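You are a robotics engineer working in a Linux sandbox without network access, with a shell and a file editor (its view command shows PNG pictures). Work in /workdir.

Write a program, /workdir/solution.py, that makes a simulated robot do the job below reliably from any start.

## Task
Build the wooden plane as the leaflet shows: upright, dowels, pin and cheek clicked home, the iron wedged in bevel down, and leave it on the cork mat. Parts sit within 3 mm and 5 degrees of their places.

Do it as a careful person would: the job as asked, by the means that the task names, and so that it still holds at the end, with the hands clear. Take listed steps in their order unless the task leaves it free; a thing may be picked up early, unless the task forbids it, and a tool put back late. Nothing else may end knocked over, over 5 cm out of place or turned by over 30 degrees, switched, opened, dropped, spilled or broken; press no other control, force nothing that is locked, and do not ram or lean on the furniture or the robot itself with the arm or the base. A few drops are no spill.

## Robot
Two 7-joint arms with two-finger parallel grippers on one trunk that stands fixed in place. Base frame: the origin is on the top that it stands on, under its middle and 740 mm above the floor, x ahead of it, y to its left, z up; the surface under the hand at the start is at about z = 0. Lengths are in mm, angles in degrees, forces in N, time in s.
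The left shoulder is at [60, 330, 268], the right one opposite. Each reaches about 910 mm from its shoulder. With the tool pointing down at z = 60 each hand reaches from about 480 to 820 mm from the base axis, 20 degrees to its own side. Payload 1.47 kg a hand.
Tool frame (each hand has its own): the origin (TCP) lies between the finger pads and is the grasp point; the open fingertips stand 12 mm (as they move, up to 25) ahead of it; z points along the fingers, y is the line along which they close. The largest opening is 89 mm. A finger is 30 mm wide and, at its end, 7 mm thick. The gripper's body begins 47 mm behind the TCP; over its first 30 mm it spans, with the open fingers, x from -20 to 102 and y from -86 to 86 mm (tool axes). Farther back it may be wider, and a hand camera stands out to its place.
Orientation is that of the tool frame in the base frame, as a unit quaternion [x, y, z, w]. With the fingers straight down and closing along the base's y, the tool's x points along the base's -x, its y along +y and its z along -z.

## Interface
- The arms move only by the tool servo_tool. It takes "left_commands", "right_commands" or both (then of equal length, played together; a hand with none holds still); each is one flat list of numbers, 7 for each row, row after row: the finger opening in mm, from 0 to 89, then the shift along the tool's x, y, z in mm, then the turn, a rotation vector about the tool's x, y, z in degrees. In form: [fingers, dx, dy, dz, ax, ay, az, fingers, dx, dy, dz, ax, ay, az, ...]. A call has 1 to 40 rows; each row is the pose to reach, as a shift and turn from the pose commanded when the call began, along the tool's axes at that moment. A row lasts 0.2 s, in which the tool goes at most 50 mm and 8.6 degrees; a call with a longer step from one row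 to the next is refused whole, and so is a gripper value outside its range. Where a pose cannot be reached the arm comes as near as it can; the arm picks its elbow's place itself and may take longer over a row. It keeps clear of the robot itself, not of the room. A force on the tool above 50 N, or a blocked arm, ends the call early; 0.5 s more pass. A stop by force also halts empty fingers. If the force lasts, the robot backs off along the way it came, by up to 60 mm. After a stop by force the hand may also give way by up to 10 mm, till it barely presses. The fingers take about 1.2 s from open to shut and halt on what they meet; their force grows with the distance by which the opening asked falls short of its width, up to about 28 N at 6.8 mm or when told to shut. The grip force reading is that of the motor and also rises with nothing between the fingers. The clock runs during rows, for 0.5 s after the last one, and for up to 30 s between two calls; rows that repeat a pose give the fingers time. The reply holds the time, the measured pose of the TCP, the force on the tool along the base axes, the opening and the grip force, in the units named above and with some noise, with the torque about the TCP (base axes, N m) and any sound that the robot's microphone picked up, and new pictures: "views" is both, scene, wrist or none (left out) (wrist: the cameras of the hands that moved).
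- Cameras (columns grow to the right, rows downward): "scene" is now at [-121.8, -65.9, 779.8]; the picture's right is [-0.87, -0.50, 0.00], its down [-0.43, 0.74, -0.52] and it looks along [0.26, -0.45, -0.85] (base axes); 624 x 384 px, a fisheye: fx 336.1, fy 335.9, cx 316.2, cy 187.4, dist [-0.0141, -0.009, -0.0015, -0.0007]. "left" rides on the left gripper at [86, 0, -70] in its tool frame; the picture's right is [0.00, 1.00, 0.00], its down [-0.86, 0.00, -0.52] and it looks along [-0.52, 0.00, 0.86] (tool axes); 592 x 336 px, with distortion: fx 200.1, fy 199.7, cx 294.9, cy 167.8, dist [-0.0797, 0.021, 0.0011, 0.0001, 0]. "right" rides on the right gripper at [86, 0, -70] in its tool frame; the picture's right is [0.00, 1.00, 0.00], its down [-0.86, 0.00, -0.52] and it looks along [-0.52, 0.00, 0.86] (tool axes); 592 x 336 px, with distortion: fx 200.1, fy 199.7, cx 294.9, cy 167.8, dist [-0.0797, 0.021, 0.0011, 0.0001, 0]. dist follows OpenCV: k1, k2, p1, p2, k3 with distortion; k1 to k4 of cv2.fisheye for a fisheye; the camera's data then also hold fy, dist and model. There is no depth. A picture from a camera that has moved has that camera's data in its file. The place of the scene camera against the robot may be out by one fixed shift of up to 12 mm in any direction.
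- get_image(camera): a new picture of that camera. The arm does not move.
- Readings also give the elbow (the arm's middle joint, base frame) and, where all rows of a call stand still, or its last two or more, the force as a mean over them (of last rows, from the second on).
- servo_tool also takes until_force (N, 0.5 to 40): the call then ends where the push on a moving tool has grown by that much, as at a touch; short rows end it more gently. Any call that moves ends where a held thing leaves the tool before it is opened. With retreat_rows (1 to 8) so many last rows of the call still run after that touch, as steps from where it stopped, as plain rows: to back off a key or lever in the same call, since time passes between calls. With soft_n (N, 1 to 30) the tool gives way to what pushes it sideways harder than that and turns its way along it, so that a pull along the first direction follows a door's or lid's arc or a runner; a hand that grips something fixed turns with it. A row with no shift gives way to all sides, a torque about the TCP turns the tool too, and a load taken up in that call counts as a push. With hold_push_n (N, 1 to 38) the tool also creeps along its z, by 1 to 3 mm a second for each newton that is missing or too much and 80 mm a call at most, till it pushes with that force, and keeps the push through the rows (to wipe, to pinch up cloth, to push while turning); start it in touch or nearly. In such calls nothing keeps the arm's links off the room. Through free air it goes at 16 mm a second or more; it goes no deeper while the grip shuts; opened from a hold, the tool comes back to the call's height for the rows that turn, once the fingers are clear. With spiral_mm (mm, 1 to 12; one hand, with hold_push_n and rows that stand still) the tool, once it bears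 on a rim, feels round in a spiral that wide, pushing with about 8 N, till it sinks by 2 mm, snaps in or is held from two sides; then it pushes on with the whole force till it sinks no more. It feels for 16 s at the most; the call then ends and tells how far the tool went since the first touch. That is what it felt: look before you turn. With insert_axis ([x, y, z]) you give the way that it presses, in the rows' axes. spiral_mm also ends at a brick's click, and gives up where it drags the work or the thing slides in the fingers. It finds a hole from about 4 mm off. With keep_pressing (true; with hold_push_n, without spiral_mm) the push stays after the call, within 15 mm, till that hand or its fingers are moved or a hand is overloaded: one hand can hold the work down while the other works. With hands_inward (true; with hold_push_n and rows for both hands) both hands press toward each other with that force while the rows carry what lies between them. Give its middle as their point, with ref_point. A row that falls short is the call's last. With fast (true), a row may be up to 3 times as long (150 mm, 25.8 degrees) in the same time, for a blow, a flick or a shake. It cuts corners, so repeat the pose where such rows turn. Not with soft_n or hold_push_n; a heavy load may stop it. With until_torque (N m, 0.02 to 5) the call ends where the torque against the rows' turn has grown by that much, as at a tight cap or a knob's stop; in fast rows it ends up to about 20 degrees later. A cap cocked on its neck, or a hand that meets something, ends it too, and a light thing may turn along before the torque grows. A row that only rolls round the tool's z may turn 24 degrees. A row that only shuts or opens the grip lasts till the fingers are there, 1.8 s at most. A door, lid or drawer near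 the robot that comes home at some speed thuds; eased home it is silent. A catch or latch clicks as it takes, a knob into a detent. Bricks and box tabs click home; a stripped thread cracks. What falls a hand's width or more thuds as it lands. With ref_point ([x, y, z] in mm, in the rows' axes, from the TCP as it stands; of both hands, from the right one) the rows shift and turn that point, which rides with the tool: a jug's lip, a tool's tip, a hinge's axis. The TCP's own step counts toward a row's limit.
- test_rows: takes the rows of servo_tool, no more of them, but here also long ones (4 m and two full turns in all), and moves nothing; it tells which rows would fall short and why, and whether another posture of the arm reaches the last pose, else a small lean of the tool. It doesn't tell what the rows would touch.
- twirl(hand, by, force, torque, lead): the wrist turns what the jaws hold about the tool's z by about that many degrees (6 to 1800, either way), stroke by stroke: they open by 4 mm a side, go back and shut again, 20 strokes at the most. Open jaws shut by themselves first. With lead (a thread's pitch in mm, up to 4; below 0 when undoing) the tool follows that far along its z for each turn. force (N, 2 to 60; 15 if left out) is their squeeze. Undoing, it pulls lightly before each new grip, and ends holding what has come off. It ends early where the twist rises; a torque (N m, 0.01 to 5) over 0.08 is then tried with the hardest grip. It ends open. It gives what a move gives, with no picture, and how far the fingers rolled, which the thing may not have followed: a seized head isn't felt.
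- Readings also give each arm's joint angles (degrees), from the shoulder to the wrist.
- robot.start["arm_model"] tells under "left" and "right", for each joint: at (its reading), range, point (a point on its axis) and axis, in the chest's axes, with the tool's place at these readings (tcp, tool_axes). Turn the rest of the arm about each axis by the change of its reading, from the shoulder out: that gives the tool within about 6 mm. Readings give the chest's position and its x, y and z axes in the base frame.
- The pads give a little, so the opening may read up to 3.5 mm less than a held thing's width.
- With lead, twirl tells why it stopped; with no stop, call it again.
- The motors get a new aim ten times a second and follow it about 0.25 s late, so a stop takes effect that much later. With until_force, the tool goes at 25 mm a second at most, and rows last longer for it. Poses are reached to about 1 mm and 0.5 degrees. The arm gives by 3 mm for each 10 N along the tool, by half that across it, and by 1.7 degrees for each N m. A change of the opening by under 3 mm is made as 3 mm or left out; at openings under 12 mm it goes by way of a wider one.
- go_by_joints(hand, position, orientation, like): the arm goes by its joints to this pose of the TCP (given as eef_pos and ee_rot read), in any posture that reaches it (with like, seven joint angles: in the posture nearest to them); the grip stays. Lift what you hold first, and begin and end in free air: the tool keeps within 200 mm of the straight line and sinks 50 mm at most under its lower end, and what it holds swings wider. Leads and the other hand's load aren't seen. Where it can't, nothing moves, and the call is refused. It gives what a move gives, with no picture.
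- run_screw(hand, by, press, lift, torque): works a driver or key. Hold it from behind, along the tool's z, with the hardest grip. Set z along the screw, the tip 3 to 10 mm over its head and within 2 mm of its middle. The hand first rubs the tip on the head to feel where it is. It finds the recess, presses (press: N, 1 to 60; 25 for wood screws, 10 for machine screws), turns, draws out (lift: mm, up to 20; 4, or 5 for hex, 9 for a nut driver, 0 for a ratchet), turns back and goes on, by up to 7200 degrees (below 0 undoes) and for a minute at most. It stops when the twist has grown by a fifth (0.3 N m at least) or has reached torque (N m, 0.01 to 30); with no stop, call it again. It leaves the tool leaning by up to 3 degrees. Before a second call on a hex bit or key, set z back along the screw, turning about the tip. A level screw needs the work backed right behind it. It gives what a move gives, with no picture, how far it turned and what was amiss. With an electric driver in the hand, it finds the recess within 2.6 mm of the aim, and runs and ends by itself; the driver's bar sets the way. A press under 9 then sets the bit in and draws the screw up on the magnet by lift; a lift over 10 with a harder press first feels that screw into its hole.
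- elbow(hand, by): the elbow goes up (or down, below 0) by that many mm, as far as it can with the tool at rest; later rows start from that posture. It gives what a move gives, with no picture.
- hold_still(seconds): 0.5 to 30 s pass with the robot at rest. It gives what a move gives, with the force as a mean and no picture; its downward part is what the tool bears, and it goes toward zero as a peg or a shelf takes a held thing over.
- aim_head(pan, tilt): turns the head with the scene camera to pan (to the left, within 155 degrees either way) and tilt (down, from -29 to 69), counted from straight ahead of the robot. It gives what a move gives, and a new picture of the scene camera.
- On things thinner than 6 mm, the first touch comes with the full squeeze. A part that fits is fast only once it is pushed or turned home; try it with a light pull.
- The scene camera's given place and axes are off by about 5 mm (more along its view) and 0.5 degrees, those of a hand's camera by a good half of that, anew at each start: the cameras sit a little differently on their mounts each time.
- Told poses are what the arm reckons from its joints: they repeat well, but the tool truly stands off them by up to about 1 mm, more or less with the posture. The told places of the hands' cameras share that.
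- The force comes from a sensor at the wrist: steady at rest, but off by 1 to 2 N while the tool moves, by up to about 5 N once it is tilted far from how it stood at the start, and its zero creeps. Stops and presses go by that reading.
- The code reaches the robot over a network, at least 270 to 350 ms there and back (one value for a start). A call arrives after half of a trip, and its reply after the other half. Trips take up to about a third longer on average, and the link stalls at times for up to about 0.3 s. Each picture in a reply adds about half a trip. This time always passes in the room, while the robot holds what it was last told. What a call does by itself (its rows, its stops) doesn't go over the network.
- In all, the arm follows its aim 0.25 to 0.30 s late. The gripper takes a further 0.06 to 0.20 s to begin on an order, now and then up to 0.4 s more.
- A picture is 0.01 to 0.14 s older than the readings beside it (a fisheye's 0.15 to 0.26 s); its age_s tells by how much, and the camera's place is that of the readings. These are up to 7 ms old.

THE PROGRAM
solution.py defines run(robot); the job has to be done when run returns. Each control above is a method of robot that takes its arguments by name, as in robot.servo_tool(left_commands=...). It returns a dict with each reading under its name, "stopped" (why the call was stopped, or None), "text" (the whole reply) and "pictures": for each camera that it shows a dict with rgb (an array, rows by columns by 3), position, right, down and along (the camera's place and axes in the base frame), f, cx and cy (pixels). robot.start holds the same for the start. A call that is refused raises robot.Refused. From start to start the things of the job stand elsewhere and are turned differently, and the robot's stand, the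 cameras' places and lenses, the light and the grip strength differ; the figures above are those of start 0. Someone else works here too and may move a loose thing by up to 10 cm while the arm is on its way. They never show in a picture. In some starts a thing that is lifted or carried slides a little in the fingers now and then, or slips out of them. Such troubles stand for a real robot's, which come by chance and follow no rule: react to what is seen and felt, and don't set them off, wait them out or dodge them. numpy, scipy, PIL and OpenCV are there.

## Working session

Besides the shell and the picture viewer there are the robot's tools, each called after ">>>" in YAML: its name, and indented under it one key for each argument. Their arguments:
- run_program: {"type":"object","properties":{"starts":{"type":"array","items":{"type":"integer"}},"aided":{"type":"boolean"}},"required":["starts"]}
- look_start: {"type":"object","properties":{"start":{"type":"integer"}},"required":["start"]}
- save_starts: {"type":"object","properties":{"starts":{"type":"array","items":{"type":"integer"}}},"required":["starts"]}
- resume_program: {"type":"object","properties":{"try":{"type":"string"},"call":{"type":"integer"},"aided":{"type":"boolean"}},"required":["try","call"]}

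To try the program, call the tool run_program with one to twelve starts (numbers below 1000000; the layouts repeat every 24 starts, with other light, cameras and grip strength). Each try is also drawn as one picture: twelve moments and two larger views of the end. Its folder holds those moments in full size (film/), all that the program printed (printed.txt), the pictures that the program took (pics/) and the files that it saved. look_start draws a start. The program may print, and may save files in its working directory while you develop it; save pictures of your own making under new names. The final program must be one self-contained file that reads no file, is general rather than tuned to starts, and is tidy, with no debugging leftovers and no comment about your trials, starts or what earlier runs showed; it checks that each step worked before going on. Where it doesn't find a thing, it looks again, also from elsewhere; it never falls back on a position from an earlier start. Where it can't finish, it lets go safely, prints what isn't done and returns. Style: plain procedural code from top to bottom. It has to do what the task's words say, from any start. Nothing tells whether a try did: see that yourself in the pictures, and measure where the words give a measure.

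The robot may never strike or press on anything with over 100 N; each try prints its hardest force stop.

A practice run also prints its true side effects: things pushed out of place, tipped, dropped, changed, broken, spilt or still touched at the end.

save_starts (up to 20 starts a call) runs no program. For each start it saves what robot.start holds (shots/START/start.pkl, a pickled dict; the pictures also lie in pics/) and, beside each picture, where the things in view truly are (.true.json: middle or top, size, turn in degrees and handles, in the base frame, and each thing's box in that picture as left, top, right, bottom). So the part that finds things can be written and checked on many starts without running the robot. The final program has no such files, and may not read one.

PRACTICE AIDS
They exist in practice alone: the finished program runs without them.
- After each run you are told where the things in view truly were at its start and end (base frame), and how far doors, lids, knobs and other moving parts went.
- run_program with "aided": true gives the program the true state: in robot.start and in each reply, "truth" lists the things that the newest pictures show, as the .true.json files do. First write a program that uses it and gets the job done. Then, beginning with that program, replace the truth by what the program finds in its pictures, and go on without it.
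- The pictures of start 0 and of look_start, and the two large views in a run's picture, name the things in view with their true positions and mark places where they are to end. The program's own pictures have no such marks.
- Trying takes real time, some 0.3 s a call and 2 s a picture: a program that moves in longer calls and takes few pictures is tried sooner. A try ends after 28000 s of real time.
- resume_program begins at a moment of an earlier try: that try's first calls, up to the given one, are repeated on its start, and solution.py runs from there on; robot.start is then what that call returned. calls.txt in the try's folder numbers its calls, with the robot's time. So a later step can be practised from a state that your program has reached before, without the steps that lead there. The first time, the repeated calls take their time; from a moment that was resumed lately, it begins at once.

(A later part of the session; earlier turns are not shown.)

```bash
cd /workdir; cat src/50_find.py src/55_rod.py
```

```text
# ---------------------------------------------------------------- finding things

STAND = shift(0, 29, 0) @ turn(x=90)
BED = shift(20, 0, 0) @ turn(y=45)
MAT = prism(rectangle(128, 123), 0, MAT_TOP)
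BLADES = {
    "iron": np.array([(x, y, z) for y in (-19, 19) for x, z in ((-62, 0), (-62, 4), (55, 0), (62, 4))], float),
    "wedge": np.array([(x, y, z) for y in (-19, 19) for x, z in ((-45, 0), (-45, 19), (45, 0), (45, 2))], float),
}


def wood_solid(name, foot=0.0):
    return name, prism(WOOD[name]["outline"], foot, foot + WOOD[name]["thick"])


def shape_of(name):
    """A thing's solids, and the outline that it shows from above with that outline's height."""
    if name in WOOD:
        return [wood_solid(name)], WOOD[name]["outline"], WOOD[name]["thick"]
    if name == "block":
        return [(name, prism(rectangle(82, 22), 0, 24))], rectangle(82, 22), 24
    if name in BLADES:
        return [(name, BLADES[name])], rectangle(BLADES[name][:, 0].max(), 19), BLADES[name][:, 2].mean() * 2
    if name == "upright":
        return [(tint, apply(STAND, corners)) for tint, corners in state["built"]], rectangle(95, 29), 40
    top = max(corners[:, 2].max() for tint, corners in state["built"] if tint in WOOD)
    return state["built"], WOOD["cherry"]["outline"], (9 + top) / 2


def laid(name, pose):
    """A pose brought to the height of what the thing lies on there: the blades' rest, the mat or the table."""
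    middle = apply(inverse(state["at"]["mat"]) @ pose, middle_of(shape_of(name)[1]))
    foot = REST_TOP if pose[2, 3] > REST_TOP - 1 else MAT_TOP if np.abs(middle[:2]).max() < 125 else 0.0
    return raised(pose, foot - pose[2, 3])


def stamp_darkness(picture, pose):
    """How dark the marks are near the iron's end at -x, where the butt bears the maker's name."""
    patch = sample(picture["rgb"][..., 1].copy(), project(picture, plane_grid(pose @ shift(-51, 0, 4), 8, 13, 0.5)))
    lines = patch.mean(0)
    return float(1 - lines.min() / np.median(lines))


def on_holes(picture, pose, holes):
    """A pose shifted so that its empty holes, as points in its frame, lie on those that are seen."""
    places = [pose @ shift(*hole) for hole in holes]
    misses = [seen - place[:3, 3] for place in places if (seen := hole_centre(picture, place, 4.5)) is not None]
    log("   hole misses", np.array(misses)[:, :2].ravel() if misses else None)
    return shift(*np.median(misses, 0)) @ pose if misses else pose


def spot(picture, name, guess):
    """The exact pose of a thing that lies near a guess, or None."""
    solids, outline, top = shape_of(name)
    near = apply(guess, middle_of(outline))
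    if state["held"]:
        picture = masked(picture, apply(picture["tool"], state["held"]["corners"]))
    if name in WOOD:
        found = find_wood(picture, name, near, 130, guess[2, 3])
        return found and found[0]
    starts = [guess] + [laid(name, raised(pose, foot)) for foot in ((REST_TOP, 0) if name in BLADES else [guess[2, 3]])
                        for _, pose in places_for(picture, name, outline, foot + top, near, 120)]
    pose, fitting = max((fit_outline(picture, solids, start) for start in starts), key=lambda fit: fit[1])
    log("   spot", name, pose[:3, 3], "%.2f share %.2f" % (yaw_of(pose), fitting))
    if fitting < (0.6 if name in BLADES else 0.35):
        return None
    other_way = pose @ turn(z=180)
    if name == "iron" and stamp_darkness(picture, other_way) > stamp_darkness(picture, pose):
        return fit_outline(picture, solids, other_way)[0]
    if name == "block":
        empty = [(slot, 0, 24) for number, slot in enumerate(SLOTS) if number not in state["in block"]]
        return on_holes(picture, other_way if apart(pose, guess)[1] > 90 else pose, empty)
    if name == "body":
        return on_holes(picture, pose, [(*hole, 9) for hole in HOLES[len(solids) - 1:]])
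    return pose


def survey(bearings):
    """Takes pictures of the table from points round the arm's column."""
    state["survey"] = []
    for bearing in bearings:
        travel(polar(bearing, 250 if abs(bearing) > 30 else 210, 240, 0, -10))
        state["survey"].append(look())


def guesses_for(name):
    """The likeliest places of a thing in the survey's pictures."""
    _, outline, top = shape_of(name)
    places, guesses, foot = [], [], REST_TOP if name in BLADES else MAT_TOP / 2
    for picture in state["survey"]:
        places += places_for(picture, name, outline, foot + top, picture["tool"][:2, 3], 220)
    for _, pose in sorted(places, key=lambda place: -place[0]):
        middle = apply(pose, [middle_of(outline)])
        is_new = all(np.linalg.norm(middle - apply(other, middle_of(outline))) > 40 for other in guesses)
        if is_new and room_at(middle)[0] > 15 and np.linalg.norm(middle[0, :2] - COLUMN) < 480:
            guesses.append(laid(name, raised(pose, foot)))
    return guesses[:3]


def behind_mast(tool, height):
    """Whether the mast hides the place of a grip from the camera that hovers over it."""
    low, high = MAST[0]
    around = np.c_[tool[:2, 3] + ring(30, 8), np.full(8, tool[2, 3])]
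    return hidden(around, apply(raised(tool, height), CAMERA), np.array(list(itertools.product(*zip(low, high))))).any()


def hover_over(pose, grips, target, height):
    """Brings the hand over the easiest grip that the arm reaches, and gives that grip, or None."""
    places = [pose] if target is None else [pose, target]
    costs = grip_costs(grips, places, 68) if len(grips) != 1 else np.zeros(1)
    costs = costs + [30 * behind_mast(pose @ grip, height) for grip in grips]
    log("   costs", np.array(costs))
    for rank in np.argsort(costs)[:16]:
        grip, hover = grips[rank], raised(pose @ grips[rank], height)
        if (costs[rank] < 150 and room_at(apply(hover, hand_corners(state["opening"]))).min() > 3
                and all(reach_of(place @ grip) != "not at all" for place in places) and travel(hover, pose @ grip)):
            return grip
    return None


def search(name, grips, target, height):
    """Looks for a thing and hovers over it; gives its pose and a grip that also suits the target, or None."""
    state["opening"] = state["opening"] if state["held"] else 89
    guesses = [state["at"][name]] if name in state["at"] else guesses_for(name)
    for bearings in ((80, 45, 0, -45, -85), (-100, -65, -25, 25, 65), None):
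        for guess in guesses:
            for _ in range(4):
                grip = hover_over(guess, grips, target, height)
                pose = None if grip is None else spot(look(), name, guess)
                if pose is None:
                    break
                log("   found", name, pose[:3, 3], "%.2f" % yaw_of(pose), truth_of(name, pose))
                distance, angle = apart(pose, guess)
                guess = state["at"][name] = laid(name, pose)
                if distance < 12 and angle < 8 and abs(guess[2, 3] - pose[2, 3]) < 0.1:
                    return pose, grip
        if bearings:
            survey(bearings)
            guesses = guesses_for(name)
    return None


def drag(name):
    """Draws a wooden part that cannot be gripped where it lies toward easy reach, under the shut fingertips."""
    points = inner_points(WOOD[name]["outline"], WOOD[name]["thick"], 16)
    found = search(name, [pinch(*point, yaw, lean, 0) for point in points[[len(points) // 2, 0, -1]]
                          for lean in (0, -25, 25) for yaw in range(0, 360, 45)], None, 90)
    if found:
        tool = found[0] @ found[1]
        x, y = tool[:2, 3] - COLUMN
        bearing = np.clip(np.degrees(np.arctan2(y, x)), -90, 65)
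        pull = (polar(bearing, 180 + 0.9 * abs(bearing), tool[2, 3]) - tool)[:3, 3]
        pull *= min(1.0, 70 / np.linalg.norm(pull))
        set_fingers(0)
        move(raised(tool, 15))
        if feel(raised(tool, -8), 6, 1):
            follow([state["aim"]] * 8 + between(state["aim"], shift(*pull) @ state["aim"], 4), hold_push_n=7)
        move(raised(state["tool"], 90))
        state["at"][name] = shift(*pull) @ found[0]
    return bool(found)


def locate(name, grips, target=None, height=100.0):
    """Finds a thing, hovers over it, and gives its pose and a grip that also suits the target."""
    found = search(name, grips, target, height)
    if found is None and name in WOOD and drag(name):
        found = search(name, grips, target, height)
    if found is None:
        raise Setback(f"the {name} was not found within reach")
    return found


def find_surroundings():
    """Finds the leaflet's foot and the mat."""
    board = [(x, y + back, z) for x in (-LEAFLET_HALF, LEAFLET_HALF) for back in (0, 2)
             for y, z in ((0, 0), (LEAFLET_DEPTH, LEAFLET_HEIGHT))]
    for bearing in (0, 20, -20):
        travel(polar(bearing, 205, 270, 0, -15))
        picture = look()
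        feet = places_for(picture, "leaflet", rectangle(LEAFLET_HALF, 5), 0, COLUMN + [320, 0], 180, 1)
        mats = places_for(picture, "cork", rectangle(125, 125), MAT_TOP, COLUMN + [105, 0], 120, 1)
        if feet and mats:
            foot, mat = feet[0][1], mats[0][1]
            foot = foot @ turn(z=0 if foot[0, 1] > 0 else 180) @ shift(0, -5, 0)
            state["at"]["leaflet"] = fit_outline(picture, [("leaflet", np.array(board))], foot)[0]
            mat = mat @ turn(z=-90 * round(yaw_of(mat) / 90))
            state["at"]["mat"] = fit_outline(picture, [("cork", MAT)], mat)[0]
            return
    raise Setback("the leaflet and the mat were not found")


def calibrate():
    """Finds how the camera sits on its mount, from views of the cherry cheek's holes from five sides."""
    for _ in range(3):
        sightings, views, cheek = [], 0, None
        for x, y, z, yaw, lean in ((205, 0, 230, 180, 0), (200, -20, 110, -90, 0), (200, 70, 200, -90, 25),
                                   (200, -70, 200, 90, 25), (200, 20, 110, 90, 0)):
            travel(shift(COLUMN[0] + x, COLUMN[1] + y, z) @ down(yaw, lean))
            picture = look()
            found = find_wood(picture, "cherry", state["at"]["mat"][:2, 3], 220, MAT_TOP, 2.5)
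            if found:
                cheek, views = found[0], views + 1
                sightings += [(picture, hole, project(picture, point)) for hole, point in found[1]]
        if views >= 3:
            miss = fit_mount(sightings, cheek)
            log("   mount", views, miss, state["mount"])
            if miss < 0.45:
                state["at"]["cherry"] = cheek
                return
            state["mount"] = np.zeros(6)
    raise Setback("the cherry cheek was not seen well enough to check the camera on it")


# ---------------------------------------------------------------- a rod that has left the fingers

def rod_solid(number):
    name, radius = ("pin", 5) if number == 4 else ("dowel", 4)
    return name, prism(ring(radius, 16), 0, ROD)


def placed_solids():
    """The body's and the block's solids in the base frame, with the rods that stand in them."""
    block = state["at"]["block"]
    return ([(name, apply(state["at"]["body"], corners)) for name, corners in state["built"]]
            + [(name, apply(block, corners)) for name, corners in shape_of("block")[0]]
            + [(name, apply(block @ shift(SLOTS[number], 0, 8), corners))
               for number in state["in block"] for name, corners in [rod_solid(number)]])


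def depth_in(corners, points):
    """How deep each of the points lies in a convex solid; below 0 outside of it."""
    planes = ConvexHull(corners).equations
    return -(points @ planes[:, :3].T + planes[:, 3]).max(-1)


def streaks(picture, name):
    """For each pixel, how much it looks like part of a thin thing of the named tint."""
    narrow, wide = (cv2.morphologyEx(likeness(picture, name), cv2.MORPH_OPEN,
                                     cv2.getStructuringElement(cv2.MORPH_ELLIPSE, (size, size))) for size in (3, 19))
    return np.clip(narrow - wide, 0, 1)


def along_axis(middle, axis):
    """The pose of a rod with this middle and axis: its origin is at the lower end and its y is level."""
    axis = axis if axis[2] >= 0 else -axis
    return (flat(*middle, np.degrees(np.arctan2(axis[1], axis[0]))) @ turn(y=np.degrees(np.arccos(min(axis[2], 1.0))))
            @ shift(0, 0, -ROD / 2))


def rod_in(pictures, number, near):
    """The pose of a loose rod that pictures from several sides show round a point, or None."""
    if len(pictures) < 2:
        return None
    name, solids = rod_solid(number)[0], placed_solids()
    for corners in [corners for other, corners in solids if other == name]:
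        pictures = [masked(picture, corners) for picture in pictures]
    sharp = [streaks(picture, name) for picture in pictures]
    soft = [cv2.GaussianBlur(streak, (0, 0), 2.5) for streak in sharp]

    def seen(maps, points):
        """The maps' values at the points, and where they are in view."""
        pixels = [project(picture, points) for picture in pictures]
        return (np.array([sample(values, at) for values, at in zip(maps, pixels)]),
                np.array([sample(picture["clear"], at) > 0.9 for picture, at in zip(pictures, pixels)]))

    def agreed(points):
        values, clear = seen(sharp, points)
        return np.where(clear, values, 1).min(0) * (clear.sum(0) >= 2) * (points[..., 2] > 0)

    space = np.vstack([plane_grid(shift(near[0], near[1], z), 140, 140, 2.5) for z in np.arange(4, 64, 4)])
    points = space[agreed(space) > 0.5]
    points = points[room_at(points) > np.where(points[:, 2] > 14, 10, 2)]
    points = points[np.all([depth_in(corners, points) < -2.5 for _, corners in solids], axis=0)]
    points = points[::len(points) // 1500 + 1]
    if len(points) == 0:
        return None
    axes = np.array([(turn(z=yaw) @ turn(y=tilt))[:3, 2] for tilt in range(0, 91, 10)
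                     for yaw in np.linspace(0, 360, int(36 * np.sin(np.radians(tilt))) + 1, endpoint=False)])
    steps = np.linspace(-26, 26, 14)[:, None]
    scores = np.array([agreed(points[:, None] + steps * axis).mean(1) for axis in axes])
    axis, point = np.unravel_index(scores.argmax(), scores.shape)
    line, wider = np.r_[points[point], 20 * axes[axis]], np.arange(-37.0, 38.0)[:, None]
    weights = seen(soft, line[:3] + wider * axes[axis])[1] * np.sign(ROD / 2 - np.abs(wider.T))
    line = minimize(lambda line: -np.sum(seen(soft, line[:3] + wider * unit(line[3:]))[0] * weights), line,
                    method="Nelder-Mead", options={"initial_simplex": line + np.vstack([np.zeros(6), 2 * np.eye(6)])}).x
    score = (scores.max() + agreed(line[:3] + steps * unit(line[3:])).mean()) / 2
    log("      rod", line[:3], unit(line[3:]), "%.2f" % score)
    return along_axis(line[:3], unit(line[3:])) if score > 0.72 else None


def views_round(point):
    """Pictures of a point of the table from up to three sides."""
    x, y = point[:2] - COLUMN
    bearing, radius = np.degrees(np.arctan2(y, x)), np.clip(np.hypot(x, y), 190, 420)
    views = [polar(bearing, radius, 110, yaw, -10) for yaw in (-70, 0, 70)]
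    return [look() for view in views if room_at(apply(view, hand_corners(89))).min() > 3 and travel(view)]


def find_rod(number):
    """Looks for a loose rod where it left the fingers, then in its hole and its slot, then all over the table."""
    sockets = [state["at"]["body"] @ shift(*HOLES[number], 9), state["at"]["block"] @ shift(SLOTS[number], 0, 24)]
    state["opening"] = 89
    for place in [state["let go"], *sockets] + [polar(bearing, 260, 0) for bearing in (0, 35, 70, 100)]:
        pictures = views_round(place[:3, 3])
        rod = rod_in(pictures, number, place[:3, 3])
        if rod is not None:
            middle = apply(rod, [0, 0, ROD / 2])
            closer = rod_in(views_round(middle), number, middle) if np.linalg.norm((middle - place[:3, 3])[:2]) > 80 else None
            return rod if closer is None else closer
        if any(place is socket for socket in sockets) and pictures:
            if all(hole_centre(picture, place, 4.5) is None for picture in pictures):
                return place
    raise Setback("the rod that left the fingers was not found")


def tops_of_things():
    """Points all over the tops of the things among which a rod may have fallen."""
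    solids = [corners for _, corners in placed_solids()] + [apply(state["at"]["mat"], MAT)]
    for name in ("heel", "toe"):
        solids += [apply(pose, wood_solid(name)[1]) for pose in guesses_for(name)[:1]]
    return np.vstack([inner_points(cv2.convexHull(corners[:, :2].astype(np.float32))[:, 0], corners[:, 2].max(), 0)
                      for corners in solids])


def free_of(tops, tools, opening):
    """Those of the tool poses in which the hand meets neither these tops nor the table."""
    half, tip, corners = opening / 2, tip_ahead(opening), hand_corners(opening)
    body, finger = corners[corners[:, 2] < 0], [(half, tip), (half + 8, tip), (half, -47), (half + 25, -47)]
    hand = [body] + [[(x, side * y, z) for x in (-17, 17) for y, z in finger] for side in (-1, 1)]
    return [tool for tool in tools if apply(tool, body)[:, 2].min() > 25
            and all(depth_in(part, apply(inverse(raised(tool, 2.5)), tops)).max() < 0 for part in hand)]
```

```bash
cd /workdir; cat dev/hook.py dev/build.sh dev/inject.py dev/off.py dev/pm.py dev/sum.py; python dev/sum.py 046; ls runs | tail -30
```

```text
# ---- development only
import pickle as _pk, os as _os, builtins as _bi
np.set_printoptions(precision=2,suppress=True,linewidth=200)
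def log(*a):
    with open('log.txt','a') as f: _bi.print(*a,file=f)
_look=look
def look():
    import sys
    p=_look()
    state['n']=state.get('n',0)+1
    q={k:v for k,v in p.items() if k not in('tint','clear')}; q['blue']=state['blue']; q['rgb']=p['rgb'].astype(np.uint8); q['mount']=state['mount'].copy(); q['truth']=state.get('truth')
    f=sys._getframe(1); q['tag']=f.f_code.co_name+'<'+f.f_back.f_code.co_name
    q['known']={k:v for k,v in state.get('at',{}).items()}; q['held']=state['held']; q['in block']=set(state['in block']); q['step']=state.get('step'); q['built']=list(state.get('built',[]))
    _pk.dump(q,open('p%03d.pkl'%state['n'],'wb'))
    p['n']=state['n']
    log('   look',state['n'],q['tag'])
    return p
class _Spy:
    def __init__(s,r,k=0): s._r=r; s.start=r.start; s.Refused=r.Refused; s.k=k
    def __getattr__(s,name):
        fn=getattr(s._r,name)
        def call(**kw):
            import sys
            f=sys._getframe(1); names=[]
            while f and len(names)<5 and f.f_code.co_name!='run':
                if f.f_code.co_name not in('follow','glide','<genexpr>','<listcomp>'): names.append(f.f_code.co_name)
                f=f.f_back
            s.k+=1
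            try: r=fn(**kw)
            except Exception as e:
                log(s.k,name,'REFUSED',e); raise
            if r.get('truth'): state['truth']=r['truth']
            if 'right_eef_pos' in r:
                extra={k:v for k,v in r.items() if not k.startswith(('left','right','chest','head','stopped')) and k not in('text','time','stopped','truth','pictures')}
                st=(r['stopped'] or '').replace('(right hand)','')
                st='TOUCH' if 'as much as was asked' in st else st[:200]
                log(s.k,'<'.join(names[:3]),{k:round(float(v)) if isinstance(v,float) else v for k,v in kw.items() if k not in('right_commands','left_commands','position','orientation','like','hand')} or '','t%.0f'%r['time'],r['right_eef_pos'],'F',r['right_wrist_force'],'w',r['right_width'],'q',' '.join('%d'%v for v in r['right_joint angles']),st,extra or '')
            elif name=='test_rows' and 'fall short' in r['text']: log(s.k,'test',r['text'][:300].replace('\n',' '))
            return r
        return call
_begin=begin
def begin(robot):
    _begin(_Spy(robot))
def dump(tag):
    d={k:v for k,v in state.items() if k not in('robot','reply','truth')}; d['k']=state['robot'].k
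    d['survey']=[{**p,'rgb':p['rgb'].astype(np.uint8),'tint':None,'clear':None} for p in d.get('survey',[])]
    _pk.dump(d,open('state_%s.pkl'%tag,'wb')); log('== dump',tag,'after call',state['robot'].k)
def restore(robot,blob):
    import base64,zlib
    state.update(_pk.loads(zlib.decompress(base64.b64decode(blob)))); state['robot']=_Spy(robot,state['k'])
    state['survey']=[develop({**p,'rgb':p['rgb'].astype(np.float32)}) for p in state['survey']]
    aim=state['aim']; take_in(robot.start); state['aim']=aim
_NAMES={'cherry':'cherry plane cheek','body':'cherry plane cheek','upright':'cherry plane cheek','heel':'heel block','toe':'toe block','walnut':'walnut plane cheek','block':'dowel block','iron':'thick plane iron','wedge':'plane wedge'}
def truth_of(name,pose):
    for t in state.get('truth') or []:
        if t['name']==_NAMES[name]:
            m=np.array([0,24.5,0]) if name=='upright' else middle_of(shape_of(name)[1])
            return 'ERR %s %.1f'%((apply(pose,m)-t['centre'])[:2],wrap(yaw_of(pose)-t['yaw']))
    return ''
def watch():
    out=[]
    for t in state.get('truth') or []:
        if 'centre' in t and t['name'] in list(_NAMES.values())+['plane dowel','brass cross pin'] and np.linalg.norm(np.array(t['centre'])-state['tool'][:3,3])<75:
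            out.append('%s %s rel %s yaw %d tilt %d z %s'%(t['name'],t['centre'],np.array(t['centre'])-state['tool'][:3,3],t['yaw'],t['tilt'],t['foot_top_z']))
    log('   WATCH',' | '.join(out))
def watch_all():
    log('   ALL',' | '.join('%s %s yaw %d tilt %d z %s'%(t['name'],t['centre'],t['yaw'],t['tilt'],t['foot_top_z']) for t in state.get('truth') or [] if 'centre' in t and t['name'] in list(_NAMES.values())+['plane dowel','brass cross pin'] and np.linalg.norm(np.array(t['centre'])[:2]-state['tool'][:2,3])<130))
def run(robot):
    import traceback
    first=0
    if 'BLOB' in globals(): restore(robot,BLOB); first=state['step']+1
    else: begin(robot)
    try:
        for k in range(first,min(len(STEPS),globals().get('LAST',99)+1)):
            state['step']=k; log('==== STEP',k,STEPS[k][0])
            for attempt in range(5):
                try:
                    if attempt: clear_hand()
                    STEPS[k][1](*STEPS[k][2:]); break
                except Setback as e:
                    log('==== SETBACK',e); look(); watch_all(); dump('set%02d_%d'%(k,attempt))
            else: raise Setback('gave up')
            dump('%02d'%k)
        log('==== DONE'); travel(polar(0,210,200,0,-10)); look()
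    except Exception:
        log('==== FAILED',traceback.format_exc()); look()
#!/bin/bash
# build.sh [state.pkl] [extra.py]
cd /workdir
cat src/[0-8]*.py dev/hook.py > solution.py
if [ -n "$1" ] && [ "$1" != "-" ]; then python -c "import zlib,base64;print('BLOB='+repr(base64.b64encode(zlib.compress(open('$1','rb').read())).decode()))" >> solution.py; fi
if [ -n "$2" ]; then cat $2 >> solution.py; fi
python -c "import ast;ast.parse(open('/workdir/solution.py').read())"

# test rig: opens the fingers at a random moment of a carry
_rng=np.random.default_rng()
_follow=follow; _grasp=grasp
def grasp(*a):
    g=_grasp(*a)
    import sys
    state['fuse']=None
    if state['step'] in DROPS and state['step'] not in state.setdefault('dropped steps',[]) and sys._getframe(1).f_code.co_name!='stand_rod':
        state['dropped steps'].append(state['step'])
        if _rng.random()<CHANCE: state['fuse']=int(_rng.integers(*DROPS[state['step']]))
    return g
def follow(poses,rest=1,**options):
    if state['held'] and state.get('fuse') is not None and not options:
        poses=list(poses)
        if len(poses)>state['fuse']:
            k=min(state['fuse'],34); state['fuse']=None; w=state['held']['width']
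            tail=(poses[k:k+2]+[poses[min(k+1,len(poses)-1)]]*3)[:5]
            rows=rows_for(poses[:k],state['aim'],state['opening'])+rows_for(tail[:3],state['aim'],w+12)+rows_for(tail[3:],state['aim'],state['opening'])
            take_in(state['robot'].servo_tool(right_commands=rows)); state['let go'],state['held']=state['tool'],None
            log('   INJECTED DROP',state['tool'][:3,3]); raise Setback('the part slipped out of the fingers')
        state['fuse']-=len(poses)
    return _follow(poses,rest,**options)
import glob,pickle,sys,numpy as np,cv2
for f in sorted(glob.glob('/workdir/src/[0-8]*.py')): exec(compile(open(f).read(),f,'exec'))
np.set_printoptions(precision=2,suppress=True,linewidth=170)
state['model']=pickle.load(open('/workdir/shots/0/start.pkl','rb'))['arm_model']['right']; state['chest']=np.array([0,0,268.]); state['mount']=np.zeros(6)
def loadp(run,n,mount=True):
    p=pickle.load(open(f'{run}/p{n:03d}.pkl','rb')); p['rgb']=p['rgb'].astype(np.float32)
    if mount:
        state['mount']=p['mount'][:6]
        if p.get('blue') is not None: state['blue']=p['blue']
    if mount and 'held' in p: state.update(held=p['held'],built=p['built'],at=dict(p['known']),**{'in block':p['in block']})
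    return develop(p)
def truth(start):
    import json
    T={}
    for c in ('scene','right','left'):
        for t in json.load(open(f'/workdir/shots/{start%24}/pics/000_{c}.true.json'))['things']: T[t['name']]=t
    return T
def bgr(p,gain=1.3,s=1):
    im=np.clip(p['rgb'][...,::-1]*gain,0,255).astype(np.uint8).copy()
    return cv2.resize(im,None,fx=s,fy=s,interpolation=cv2.INTER_CUBIC) if s!=1 else im
def dots(im,uv,s=1,c=(0,255,0),r=1):
    for u,v in np.reshape(uv,(-1,2)):
        if abs(u)<2000 and abs(v)<2000: cv2.circle(im,(int(round(((u+.5)*s-.5)*16)),int(round(((v+.5)*s-.5)*16))),int(r*16),c,-1,cv2.LINE_AA,4)
def tile(ims,cols,f='/tmp/m.png'):
    h=max(i.shape[0] for i in ims);w=max(i.shape[1] for i in ims)
    M=np.zeros((-(-len(ims)//cols)*h,cols*w,3),np.uint8)
    for k,i in enumerate(ims): M[(k//cols)*h:(k//cols)*h+i.shape[0],(k%cols)*w:(k%cols)*w+i.shape[1]]=i
    cv2.imwrite(f,M)
def hand_points(width):
    h=width/2
    pts=[(x,s*y,z) for s in(-1,1) for x,y,z in ((18,h+8,22),(-18,h+8,22),(20,h+42,-47),(-20,h+42,-47),(20,h+42,-77),(-20,h+42,-77),(102,25,-47),(105,25,-100),(38,55,-50),(-38,55,-50),(38,55,-130),(-38,55,-130))]
    pts+=[(46*np.cos(a),46*np.sin(a),z) for a in np.radians(np.arange(0,360,30)) for z in(-150,-220,-295)]
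    return np.array(pts)
def leaf_clear(t,P):
    L=inverse(flat(t['centre'][0],t['centre'][1],0,t['yaw'])); q=apply(L,P)
    face=(np.abs(q[:,1])-96.5+0.364*q[:,2])*0.94; end=np.abs(q[:,0])-210
    return np.min(np.where((face>0)&(end>0),np.hypot(face,end),np.maximum(face,end)))
def tp(t,c=(0,0)): return flat(t['centre'][0],t['centre'][1],0,t['yaw'])@shift(-c[0],-c[1],0)
def log(*a): print(*a)
state.update(at={},held=None,opening=89,**{'clear height':72,'in block':set()})
# pm.py run scale cols n...
exec(open('/workdir/dev/off.py').read())
run=sys.argv[1]; s=float(sys.argv[2]); cols=int(sys.argv[3]); ims=[]
for n in sys.argv[4:]:
    p=loadp(run,int(n)); im=bgr(p,s=s); cv2.putText(im,n+' '+str(p.get('tag')),(4,14),0,0.45,(0,255,255),1); ims.append(im)
tile(ims,cols)
import sys,glob,re
for d in sorted(glob.glob('/workdir/runs/%s_*'%sys.argv[1]),key=lambda d:int(d.split('start')[-1])):
    try: L=open(d+'/log.txt').read().split('\n')
    except Exception: print(d,'no log'); continue
    ok=any('==== DONE' in l for l in L)
    step=0; pecks={}; notes=[]
    for l in L:
        if l.startswith('==== STEP'): step=int(l.split()[2])
        if l.startswith('   feed'): pecks[step]=pecks.get(step,0)+1
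        if 'SETBACK' in l: notes.append('%d:%s'%(step,l[13:]))
        if re.match(r'^(\S+\.)?\w*(Error|Refused|Exception)\b',l): notes.append(l[:150])
        if re.search('above 50|blocked|overload',l): notes.append('%d:STOP'%step)
    t=[l for l in L if re.search(r' t\d+ ',l)]
    print(d.split('/')[-1],'DONE' if ok else 'FAIL@%d'%step, re.search(r' (t\d+) ',t[-1]).group(1), 'pecks',{k:v for k,v in pecks.items() if v>1},'surveys',sum('look' in l and 'survey<locate' in l for l in L)//5, 'joints',sum(bool(re.match(r'\d+ take_posture<',l)) for l in L)//2, notes or '')
046_start36 FAIL@9 t1577 pecks {7: 2, 8: 3} surveys 0 joints 5 ['7:the part has slid in the fingers', '8:the part has slid in the fingers', '8:the part has slid in the fingers', '8:the part slipped out of the fingers', '9:the part slipped out of the fingers', '9:the walnut was not found within reach', '9:the walnut was not found within reach', '9:the walnut was not found within reach', '9:the walnut was not found within reach']
046_start37 DONE t762 pecks {2: 2, 4: 2, 5: 6, 6: 6, 9: 3} surveys 0 joints 2 
046_start38 DONE t710 pecks {3: 2} surveys 0 joints 0 
046_start39 DONE t756 pecks {4: 7, 5: 2, 8: 6, 9: 5} surveys 0 joints 0 
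046_start40 FAIL@14 t739 pecks {5: 2, 7: 2, 8: 6} surveys 0 joints 0 ['14:the arm did not get over the body', '14:the hand was kept from a pose', '14:the hand was kept from a pose', '14:the hand was kept from a pose', '14:the hand was kept from a pose']
046_start41 DONE t778 pecks {9: 2, 13: 3} surveys 0 joints 0 ['13:the part has slid in the fingers']
046_start42 DONE t739 pecks {13: 2} surveys 0 joints 0 
046_start43 DONE t901 pecks {9: 5} surveys 0 joints 0 ['1:the part slipped out of the fingers', '7:the fingers met something on their way down', '13:the part has slid in the fingers', '13:the part has slid in the fingers']
046_start44 DONE t828 pecks {} surveys 0 joints 3 ['7:the part slipped out of the fingers', '14:the arm did not get over the body']
046_start45 DONE t846 pecks {3: 2, 7: 5, 9: 2} surveys 0 joints 2 ['1:the fingers met something on their way down']
046_start46 DONE t733 pecks {2: 2} surveys 0 joints 0 
046_start47 DONE t841 pecks {5: 2, 9: 16} surveys 0 joints 0 
040_start107
040_start111
041_start10
042_start10
043_start24
043_start25
043_start26
043_start27
043_start28
043_start29
043_start30
043_start31
043_start32
043_start33
043_start34
043_start35
044_start31
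045_start31
046_start36
046_start37
046_start38
046_start39
046_start40
046_start41
046_start42
046_start43
046_start44
046_start45
046_start46
046_start47
```

```bash
cd /workdir/runs; for s in 41 43; do echo "######## $s"; awk '/==== STEP 13/,/==== STEP 14/' 046_start$s/log.txt | grep -v "costs\|spot" | cut -c1-260 | head -90; done
```

```text
######## 41
==== STEP 13 put in the iron
299 travel<hover_over<search  t576 [252.4, -315.0, 135.5] F [1.3, -0.1, 0.5] w 88.7 q 20 -38 16 167 -19 69 131  
   look 49 search<locate
   found upright [ 252.15 -333.39    4.  ] -89.77 ERR [-0.35  0.71] 0.2
302 test right hand would fall short: row 1 (row 1: the arm would meet the robot's body; short by 16.0 mm and 11.0 degrees; another posture of the arm reaches the last pose)
303 test right hand would fall short: row 1 (row 1: joint 2, 4 at its end (1 is at the shoulder); short by 35.0 mm and 137.0 degrees; another posture of the arm reaches the last pose)
304 travel<hover_over<search  t586 [248.5, -531.5, 115.8] F [0.8, 0.0, 0.4] w 88.7 q 25 -79 -68 157 -65 88 -91  
   look 50 search<locate
   found iron [ 254.09 -583.94   16.  ] -86.33 ERR [ 0.09 -0.94] -0.3
307 move<grasp<fit_blade  t589 [250.3, -532.8, 90.7] F [1.0, 0.2, 0.3] w 54.0 q 26 -79 -73 158 -70 86 -88  
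308 move<grasp<fit_blade  t590 [250.9, -530.0, 91.7] F [0.9, 0.1, 0.2] w 54.0 q 26 -79 -73 159 -70 85 -87  
309 feel<grasp<fit_blade {'until_force': 8} t595 [251.3, -531.2, 36.4] F [1.0, 0.1, 0.5] w 54.0 q 27 -78 -86 160 -82 80 -86  
310 set_fingers<grasp<fit_blade  t597 [251.4, -531.2, 36.5] F [0.9, 0.1, 0.7] w 38.0 q 27 -78 -86 160 -82 80 -86  
311 move<fit_blade  t599 [250.9, -531.2, 46.3] F [0.9, 0.3, -1.2] w 38.0 q 26 -78 -83 160 -80 80 -86  
312 move<fit_blade  t601 [250.6, -530.9, 141.7] F [0.6, 0.3, -1.1] w 38.0 q 26 -78 -63 155 -61 90 -88  
313 travel<fit_blade  t605 [252.3, -233.9, 198.5] F [0.4, 0.3, -1.4] w 38.0 q 39 -92 -63 171 -25 72 -62  
315 move<fit_blade  t608 [252.4, -233.6, 153.0] F [0.6, 0.2, -1.2] w 38.0 q 34 -87 -74 175 -33 67 -68  
   look 51 fit_blade<run
   WATCH thick plane iron [252.0, -257.0, 103.0] rel [ -0.4 -23.4 -50. ] yaw -90 tilt 45 z [58.0, 149.0]
317 feel<feed<fit_blade {'until_force': 5} t610 [252.2, -238.2, 149.3] F [0.5, 0.0, -1.1] w 38.0 q 33 -87 -75 175 -34 68 -69  
318 move<feed<fit_blade  t611 [252.2, -238.2, 149.3] F [0.5, 0.3, -1.2] w 38.0 q 33 -87 -75 175 -34 68 -69  
319 feel<feed<fit_blade {'until_force': 5} t613 [252.9, -240.9, 148.0] F [0.6, 0.3, 0.6] w 38.0 q 33 -87 -75 175 -34 68 -69 TOUCH 
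   feed [0. 0. 0.] depth -2.1
320 move<feed<fit_blade  t614 [254.0, -237.8, 149.6] F [0.4, 0.3, -1.1] w 38.0 q 34 -87 -75 175 -34 68 -68  
321 feel<feed<fit_blade {'until_force': 5} t616 [253.4, -239.4, 147.9] F [0.9, -0.3, 0.6] w 38.0 q 34 -87 -75 175 -34 68 -69 TOUCH 
   feed [1.2 0.  0. ] depth -3.0
==== SETBACK the part has slid in the fingers
   look 52 run<<module>
   ALL cherry plane cheek [277.0, -334.0, 30.0] yaw -90 tilt 90 z [4.0, 56.0] | heel block [252.0, -296.0, 30.0] yaw -90 tilt 90 z [4.0, 56.0] | thick plane iron [254.0, -263.0, 98.0] yaw -90 tilt 45 z [53.0, 143.0] | plane dowel [250.0, -262.0, 28.0] yaw -90 
== dump set13_0 after call 322
323 move<clear_hand  t618 [253.9, -239.1, 164.0] F [0.5, 0.3, -1.2] w 38.0 q 35 -89 -71 174 -31 70 -67  
324 travel<clear_hand  t622 [250.6, -530.3, 121.9] F [1.0, -0.1, -0.9] w 38.0 q 24 -75 -66 157 -63 85 -89  
325 move<clear_hand  t624 [251.4, -530.2, 66.7] F [1.0, 0.1, -0.9] w 38.0 q 25 -75 -78 160 -74 79 -87  
326 feel<clear_hand {'until_force': 5} t627 [251.4, -530.8, 36.3] F [1.0, 0.5, 0.9] w 38.0 q 26 -73 -85 160 -80 75 -86 TOUCH 
327 release<clear_hand  t628 [251.4, -530.6, 36.2] F [1.1, 0.1, 0.3] w 38.0 q 26 -73 -85 161 -81 75 -86  
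328 set_fingers<release<clear_hand  t630 [252.2, -530.7, 36.3] F [1.0, 0.3, 0.3] w 54.0 q 26 -73 -85 161 -81 75 -86  
329 move<release<clear_hand  t633 [252.2, -530.6, 76.2] F [1.0, -0.1, 0.3] w 54.0 q 24 -74 -76 160 -72 79 -87  
330 move<release<clear_hand  t634 [251.8, -529.9, 136.8] F [0.9, 0.1, 0.4] w 54.0 q 24 -75 -63 156 -60 86 -89  
332 travel<hover_over<search  t642 [253.7, -312.7, 134.6] F [1.4, 0.0, 0.5] w 88.7 q 14 -38 23 167 -16 68 130  
333 travel<hover_over<search  t643 [252.3, -313.5, 136.7] F [1.4, 0.1, 0.4] w 88.7 q 15 -39 23 167 -16 69 129  
   look 53 search<locate
   found upright [ 252.13 -333.6     4.  ] -89.73 ERR [-0.37  0.52] 0.3
336 test right hand would fall short: row 1 (row 1: the arm would meet the robot's body; short by 20.0 mm and 15.0 degrees; another posture of the arm reaches the last pose)
337 test right hand would fall short: row 1 (row 1: the arm would meet the robot's body; short by 2.0 mm and 8.0 degrees; another posture of the arm reaches the last pose)
338 travel<hover_over<search  t653 [251.2, -531.1, 116.7] F [0.8, 0.1, 0.3] w 88.7 q 23 -72 -67 157 -62 82 -90  
   look 54 search<locate
   found iron [ 255.09 -583.92   16.  ] -87.23 ERR [ 0.09 -0.92] -0.2
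341 move<grasp<fit_blade  t655 [252.4, -531.1, 92.4] F [0.8, 0.2, 0.4] w 54.0 q 24 -72 -72 159 -67 79 -88  
342 feel<grasp<fit_blade {'until_force': 8} t660 [252.8, -531.3, 37.1] F [1.0, 0.0, 0.3] w 54.0 q 27 -70 -85 160 -79 73 -86  
343 set_fingers<grasp<fit_blade  t662 [252.8, -531.3, 37.1] F [1.1, 0.0, 0.6] w 38.0 q 27 -70 -85 160 -79 73 -86  
344 move<fit_blade  t664 [252.3, -531.2, 47.5] F [0.8, -0.1, -1.2] w 38.0 q 26 -70 -83 160 -76 74 -87  
345 move<fit_blade  t666 [252.6, -531.2, 142.7] F [0.9, 0.1, -1.0] w 38.0 q 24 -72 -62 155 -58 85 -90  
346 travel<fit_blade  t670 [251.4, -235.1, 200.4] F [0.7, 0.2, -1.1] w 38.0 q 36 -88 -60 171 -19 71 -66  
348 move<fit_blade  t672 [251.7, -235.7, 155.5] F [0.6, 0.2, -0.9] w 38.0 q 32 -83 -70 175 -27 66 -72  
   look 55 fit_blade<run
   WATCH thick plane iron [251.0, -259.0, 105.0] rel [ -0.7 -23.3 -50.5] yaw -90 tilt 45 z [60.0, 151.0]
350 feel<feed<fit_blade {'until_force': 5} t675 [251.1, -239.1, 151.0] F [0.8, 0.4, -1.3] w 38.0 q 32 -82 -71 175 -28 66 -73  
351 move<feed<fit_blade  t676 [251.1, -239.1, 151.1] F [0.6, 0.4, -1.1] w 38.0 q 32 -82 -71 175 -28 66 -73  
352 feel<feed<fit_blade {'until_force': 5} t679 [251.5, -245.7, 144.7] F [0.7, 0.2, -1.0] w 38.0 q 31 -81 -73 175 -29 66 -75  
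   feed [0. 0. 0.] depth 3.4
353 feel<fit_blade {'until_force': 8} t686 [252.1, -278.8, 111.0] F [0.4, 0.3, -1.1] w 38.0 q 28 -76 -83 172 -35 66 -83  
354 feel<drive_home<fit_blade {'until_force': 5} t691 [251.7, -290.2, 97.6] F [0.6, -0.8, -0.7] w 38.0 q 28 -74 -86 171 -37 65 -86  
355 release<fit_blade  t692 [251.7, -290.2, 98.4] F [0.4, 0.2, -1.2] w 38.0 q 28 -75 -86 171 -37 66 -86  
356 set_fingers<release<fit_blade  t694 [251.7, -290.3, 98.3] F [0.3, 0.1, 0.2] w 54.3 q 28 -75 -86 171 -37 66 -86  
357 move<release<fit_blade  t696 [252.1, -298.8, 122.8] F [0.4, 0.1, 0.4] w 54.3 q 27 -78 -80 170 -32 71 -85  
358 move<release<fit_blade  t697 [252.0, -311.9, 159.8] F [0.4, 0.1, 0.2] w 54.3 q 27 -81 -72 166 -26 77 -82  
   look 56 fit_blade<run
   CHECK iron [ 1.2  -0.38  0.  ] 0.74
   WATCH 
== dump 13 after call 359
==== STEP 14 drive in the wedge
######## 43
==== STEP 13 put in the iron
354 travel<hover_over<search  t656 [250.5, -311.2, 135.7] F [-0.1, 0.3, 0.4] w 88.8 q 22 -37 15 167 -20 70 133  
   look 61 search<locate
   found upright [ 251.34 -331.06    4.  ] -89.02 ERR [-1.17  0.36] -0.0
357 test right hand would fall short: row 1 (row 1: joint 2, 4 at its end (1 is at the shoulder); short by 200.0 mm and 138.0 degrees; another posture of the arm reaches the last pose)
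358 test right hand would fall short: row 1 (row 1: joint 2, 4 at its end (1 is at the shoulder); short by 37.0 mm and 140.0 degrees; another posture of the arm reaches the last pose)
359 travel<hover_over<search  t666 [266.5, -548.2, 117.6] F [0.3, 0.1, 0.6] w 88.8 q 38 -97 -72 143 -65 104 -82  
   look 62 search<locate
   found iron [ 266.93 -596.73   16.  ] -92.27 ERR [-0.07 -0.73] 0.7
362 move<grasp<fit_blade  t669 [268.0, -549.9, 93.3] F [-0.4, 0.2, 0.4] w 54.1 q 36 -95 -77 144 -67 100 -84  
363 feel<grasp<fit_blade {'until_force': 8} t674 [267.5, -550.1, 37.9] F [-0.2, 0.1, 0.9] w 54.1 q 34 -96 -87 146 -76 96 -86  
364 set_fingers<grasp<fit_blade  t676 [267.5, -550.2, 37.9] F [-0.3, 0.1, 0.8] w 38.0 q 34 -96 -87 146 -76 96 -86  
365 move<fit_blade  t677 [267.8, -550.3, 48.0] F [0.1, 0.3, -0.8] w 38.0 q 34 -96 -85 145 -75 96 -85  
366 move<fit_blade  t680 [267.9, -550.1, 143.9] F [0.1, 0.1, -0.6] w 38.0 q 38 -92 -69 141 -59 102 -82  
367 travel<fit_blade  t684 [249.6, -237.5, 196.3] F [0.2, -0.1, -1.1] w 38.0 q 32 -98 -82 171 -28 75 -69  
369 move<fit_blade  t686 [249.4, -237.4, 150.8] F [0.2, -0.2, -0.8] w 38.0 q 30 -93 -93 172 -36 72 -76  
   look 63 fit_blade<run
   WATCH thick plane iron [250.0, -254.0, 102.0] rel [  0.6 -16.6 -48.8] yaw -89 tilt 49 z [54.0, 150.0]
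371 feel<feed<fit_blade {'until_force': 5} t688 [249.6, -237.3, 150.9] F [0.2, -0.4, -1.3] w 38.0 q 30 -93 -93 172 -36 72 -76 TOUCH 
==== SETBACK the part has slid in the fingers
   look 64 run<<module>
   ALL cherry plane cheek [277.0, -331.0, 30.0] yaw -89 tilt 90 z [4.0, 56.0] | heel block [252.0, -294.0, 30.0] yaw -89 tilt 90 z [4.0, 56.0] | thick plane iron [250.0, -254.0, 102.0] yaw -89 tilt 49 z [54.0, 150.0] | walnut plane cheek [228.0, -332.0, 30.0] 
== dump set13_0 after call 372
373 move<clear_hand  t690 [249.7, -237.3, 161.1] F [0.1, -0.1, -0.8] w 38.0 q 30 -94 -90 172 -34 73 -74  
374 travel<clear_hand  t695 [267.1, -550.0, 123.2] F [0.2, 0.1, -0.7] w 38.0 q 33 -79 -74 143 -56 90 -89  
375 move<clear_hand  t696 [267.4, -549.7, 68.0] F [-0.1, 0.0, -0.8] w 38.0 q 33 -80 -84 146 -65 85 -89  
376 feel<clear_hand {'until_force': 5} t700 [267.4, -549.8, 40.3] F [0.2, 0.0, -0.6] w 38.0 q 33 -80 -89 146 -69 82 -89 TOUCH 
377 release<clear_hand  t701 [266.2, -550.3, 40.7] F [0.1, 0.2, -1.0] w 38.0 q 33 -80 -89 147 -69 82 -89  
378 set_fingers<release<clear_hand  t703 [266.2, -550.3, 40.6] F [0.2, 0.3, 0.7] w 54.5 q 33 -80 -89 147 -69 82 -89  
379 move<release<clear_hand  t706 [266.3, -550.0, 80.2] F [-0.1, 0.3, 0.8] w 54.5 q 32 -79 -82 146 -62 85 -89  
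380 move<release<clear_hand  t707 [266.1, -549.3, 141.3] F [-0.1, 0.2, 0.4] w 54.5 q 32 -78 -71 143 -54 91 -89  
381 test right hand would fall short: row 1 (row 1: joint 2, 4 at its end (1 is at the shoulder); short by 159.0 mm and 109.0 degrees; another posture of the arm reaches the last pose)
382 travel<hover_over<search  t714 [250.7, -310.5, 135.8] F [0.1, 0.2, 0.5] w 88.8 q 0 -46 41 168 -3 67 117  
   look 65 search<locate
   found upright [ 251.45 -331.17    4.  ] -89.00 ERR [-1.05  0.26] -0.0
385 test right hand would fall short: row 1 (row 1: joint 2, 4 at its end (1 is at the shoulder); short by 201.0 mm and 137.0 degrees; another posture of the arm reaches the last pose)
387 travel<hover_over<search  t723 [267.8, -549.2, 117.8] F [0.0, 0.3, 0.3] w 88.8 q 30 -70 -76 145 -52 82 -93  
   look 66 search<locate
   found iron [ 264.78 -596.27   16.  ] -91.92 ERR [0.78 0.73] 0.1
390 move<grasp<fit_blade  t725 [265.4, -549.4, 92.5] F [0.1, 0.0, 0.8] w 54.1 q 30 -70 -80 146 -55 79 -94  
391 feel<grasp<fit_blade {'until_force': 8} t730 [265.3, -549.4, 37.8] F [0.2, 0.3, 0.5] w 54.1 q 33 -70 -91 147 -64 73 -93  
392 set_fingers<grasp<fit_blade  t732 [265.3, -549.4, 37.9] F [0.1, 0.4, 0.9] w 38.0 q 33 -70 -91 147 -64 73 -93  
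393 move<fit_blade  t734 [265.2, -549.2, 47.8] F [-0.2, 0.0, -0.8] w 38.0 q 32 -71 -89 147 -63 75 -93  
394 move<fit_blade  t737 [265.2, -549.3, 143.0] F [0.2, 0.2, -0.8] w 38.0 q 29 -69 -71 143 -48 85 -94  
395 travel<fit_blade  t741 [250.1, -237.1, 196.5] F [0.4, -0.4, -0.8] w 38.0 q 30 -88 -76 172 -18 71 -78  
397 move<fit_blade  t744 [249.4, -237.1, 151.2] F [0.0, -0.4, -0.8] w 38.0 q 29 -82 -87 173 -26 66 -84  
   look 67 fit_blade<run
   WATCH thick plane iron [250.0, -255.0, 102.0] rel [  0.6 -17.9 -49.2] yaw -89 tilt 48 z [54.0, 149.0]
399 feel<feed<fit_blade {'until_force': 5} t745 [249.4, -238.0, 150.2] F [0.4, -0.2, -1.2] w 38.0 q 29 -82 -88 173 -26 66 -85 TOUCH 
==== SETBACK the part has slid in the fingers
   look 68 run<<module>
   ALL cherry plane cheek [277.0, -331.0, 30.0] yaw -89 tilt 90 z [4.0, 56.0] | heel block [252.0, -294.0, 30.0] yaw -89 tilt 90 z [4.0, 56.0] | thick plane iron [250.0, -256.0, 101.0] yaw -89 tilt 48 z [54.0, 148.0] | walnut plane cheek [228.0, -332.0, 30.0] 
== dump set13_1 after call 400
401 move<clear_hand  t747 [250.1, -238.1, 161.5] F [0.0, -0.1, -1.0] w 38.0 q 29 -83 -85 173 -24 68 -83  
402 travel<clear_hand  t752 [265.5, -548.9, 123.0] F [0.0, 0.3, -1.2] w 38.0 q 29 -67 -75 145 -50 81 -95  
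403 move<clear_hand  t753 [264.9, -549.4, 68.5] F [0.2, 0.0, -1.2] w 38.0 q 31 -66 -85 147 -57 74 -95  
404 feel<clear_hand {'until_force': 5} t756 [265.5, -548.9, 44.5] F [-0.1, 0.1, -0.9] w 38.0 q 32 -67 -89 148 -62 71 -94 TOUCH 
405 release<clear_hand  t758 [264.6, -548.4, 43.8] F [0.0, 0.4, -0.9] w 38.0 q 32 -67 -89 148 -62 71 -94  
406 set_fingers<release<clear_hand  t759 [264.3, -548.2, 44.8] F [0.2, 0.2, 0.3] w 54.5 q 32 -67 -89 148 -62 71 -94  
407 move<release<clear_hand  t762 [264.3, -548.6, 84.4] F [0.2, 0.1, 0.4] w 54.5 q 29 -66 -81 147 -55 75 -95  
408 move<release<clear_hand  t763 [264.5, -548.4, 144.3] F [0.1, 0.0, 0.4] w 54.5 q 28 -67 -71 144 -47 83 -95  
409 test right hand would fall short: row 1 (row 1: joint 2, 4 at its end (1 is at the shoulder); short by 160.0 mm and 109.0 degrees; another posture of the arm reaches the last pose)
410 travel<hover_over<search  t769 [250.4, -310.3, 135.4] F [-0.2, 0.5, 0.2] w 88.8 q -8 -53 51 168 7 67 108  
   look 69 search<locate
   found upright [ 251.43 -331.08    4.  ] -89.03 ERR [-1.07  0.34] -0.0
413 test right hand would fall short: row 1 (row 1: joint 2, 4 at its end (1 is at the shoulder); short by 183.0 mm and 127.0 degrees; another posture of the arm reaches the last pose)
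414 test right hand would fall short: row 1 (row 1: joint 2, 4 at its end (1 is at the shoulder); short by 35.0 mm and 136.0 degrees; another posture of the arm reaches the last pose)
415 travel<hover_over<search  t778 [265.6, -543.0, 116.0] F [-0.5, 0.3, 0.2] w 88.8 q 19 -54 -65 156 -53 66 -92  
   look 70 search<locate
   found iron [ 262.92 -596.96   16.  ] -91.45 ERR [-0.08 -0.96] 0.6
418 move<grasp<fit_blade  t780 [263.0, -543.7, 91.6] F [0.1, 0.2, 0.3] w 54.1 q 20 -52 -70 157 -57 62 -91  
419 feel<grasp<fit_blade {'until_force': 8} t785 [263.3, -543.7, 35.9] F [0.3, 0.1, 0.5] w 54.1 q 28 -47 -86 158 -67 52 -87  
420 set_fingers<grasp<fit_blade  t787 [263.4, -543.7, 35.9] F [0.1, 0.1, 0.7] w 38.0 q 28 -47 -86 158 -67 52 -87  
421 move<fit_blade  t789 [263.2, -543.4, 45.8] F [0.1, 0.3, -1.1] w 38.0 q 26 -48 -82 158 -65 54 -88  
422 move<fit_blade  t791 [263.2, -543.2, 140.5] F [-0.2, 0.3, -1.1] w 38.0 q 18 -56 -60 154 -50 71 -93  
423 travel<fit_blade  t796 [250.2, -231.0, 198.5] F [0.3, 0.0, -0.6] w 38.0 q 31 -79 -53 173 -8 68 -76  
425 move<fit_blade  t798 [249.5, -231.0, 153.2] F [0.2, 0.1, -0.8] w 38.0 q 28 -73 -61 177 -14 61 -82  
   look 71 fit_blade<run
   WATCH thick plane iron [250.0, -255.0, 104.0] rel [  0.5 -24.  -49.2] yaw -89 tilt 45 z [59.0, 149.0]
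427 feel<feed<fit_blade {'until_force': 5} t800 [249.7, -235.2, 149.3] F [0.4, 0.0, -1.0] w 38.0 q 27 -72 -62 177 -14 61 -84  
428 move<feed<fit_blade  t802 [249.6, -235.1, 149.3] F [0.5, 0.0, -1.0] w 38.0 q 27 -72 -62 177 -14 61 -84  
429 feel<feed<fit_blade {'until_force': 5} t805 [249.9, -242.0, 142.9] F [0.0, -0.2, -0.7] w 38.0 q 27 -71 -64 176 -16 61 -86  
   feed [0. 0. 0.] depth 4.4
430 feel<fit_blade {'until_force': 8} t811 [250.5, -274.4, 109.5] F [0.4, 0.0, -0.8] w 38.0 q 26 -64 -74 174 -22 59 -94  
431 feel<drive_home<fit_blade {'until_force': 5} t815 [250.5, -284.6, 98.4] F [-0.3, -2.3, 1.1] w 38.0 q 26 -62 -78 173 -23 58 -96 TOUCH 
432 release<fit_blade  t817 [250.7, -284.6, 98.4] F [-0.4, -1.7, 0.6] w 38.0 q 26 -62 -78 173 -23 58 -96  
433 set_fingers<release<fit_blade  t819 [250.5, -284.3, 98.3] F [0.2, -0.1, 0.3] w 54.1 q 26 -62 -77 174 -23 58 -96  
434 move<release<fit_blade  t821 [249.9, -292.7, 122.2] F [0.1, -0.2, 0.4] w 54.1 q 23 -66 -72 172 -20 65 -95  
435 move<release<fit_blade  t822 [250.7, -304.9, 159.3] F [0.0, 0.1, 0.7] w 54.1 q 22 -70 -65 168 -15 72 -92  
   look 72 fit_blade<run
```

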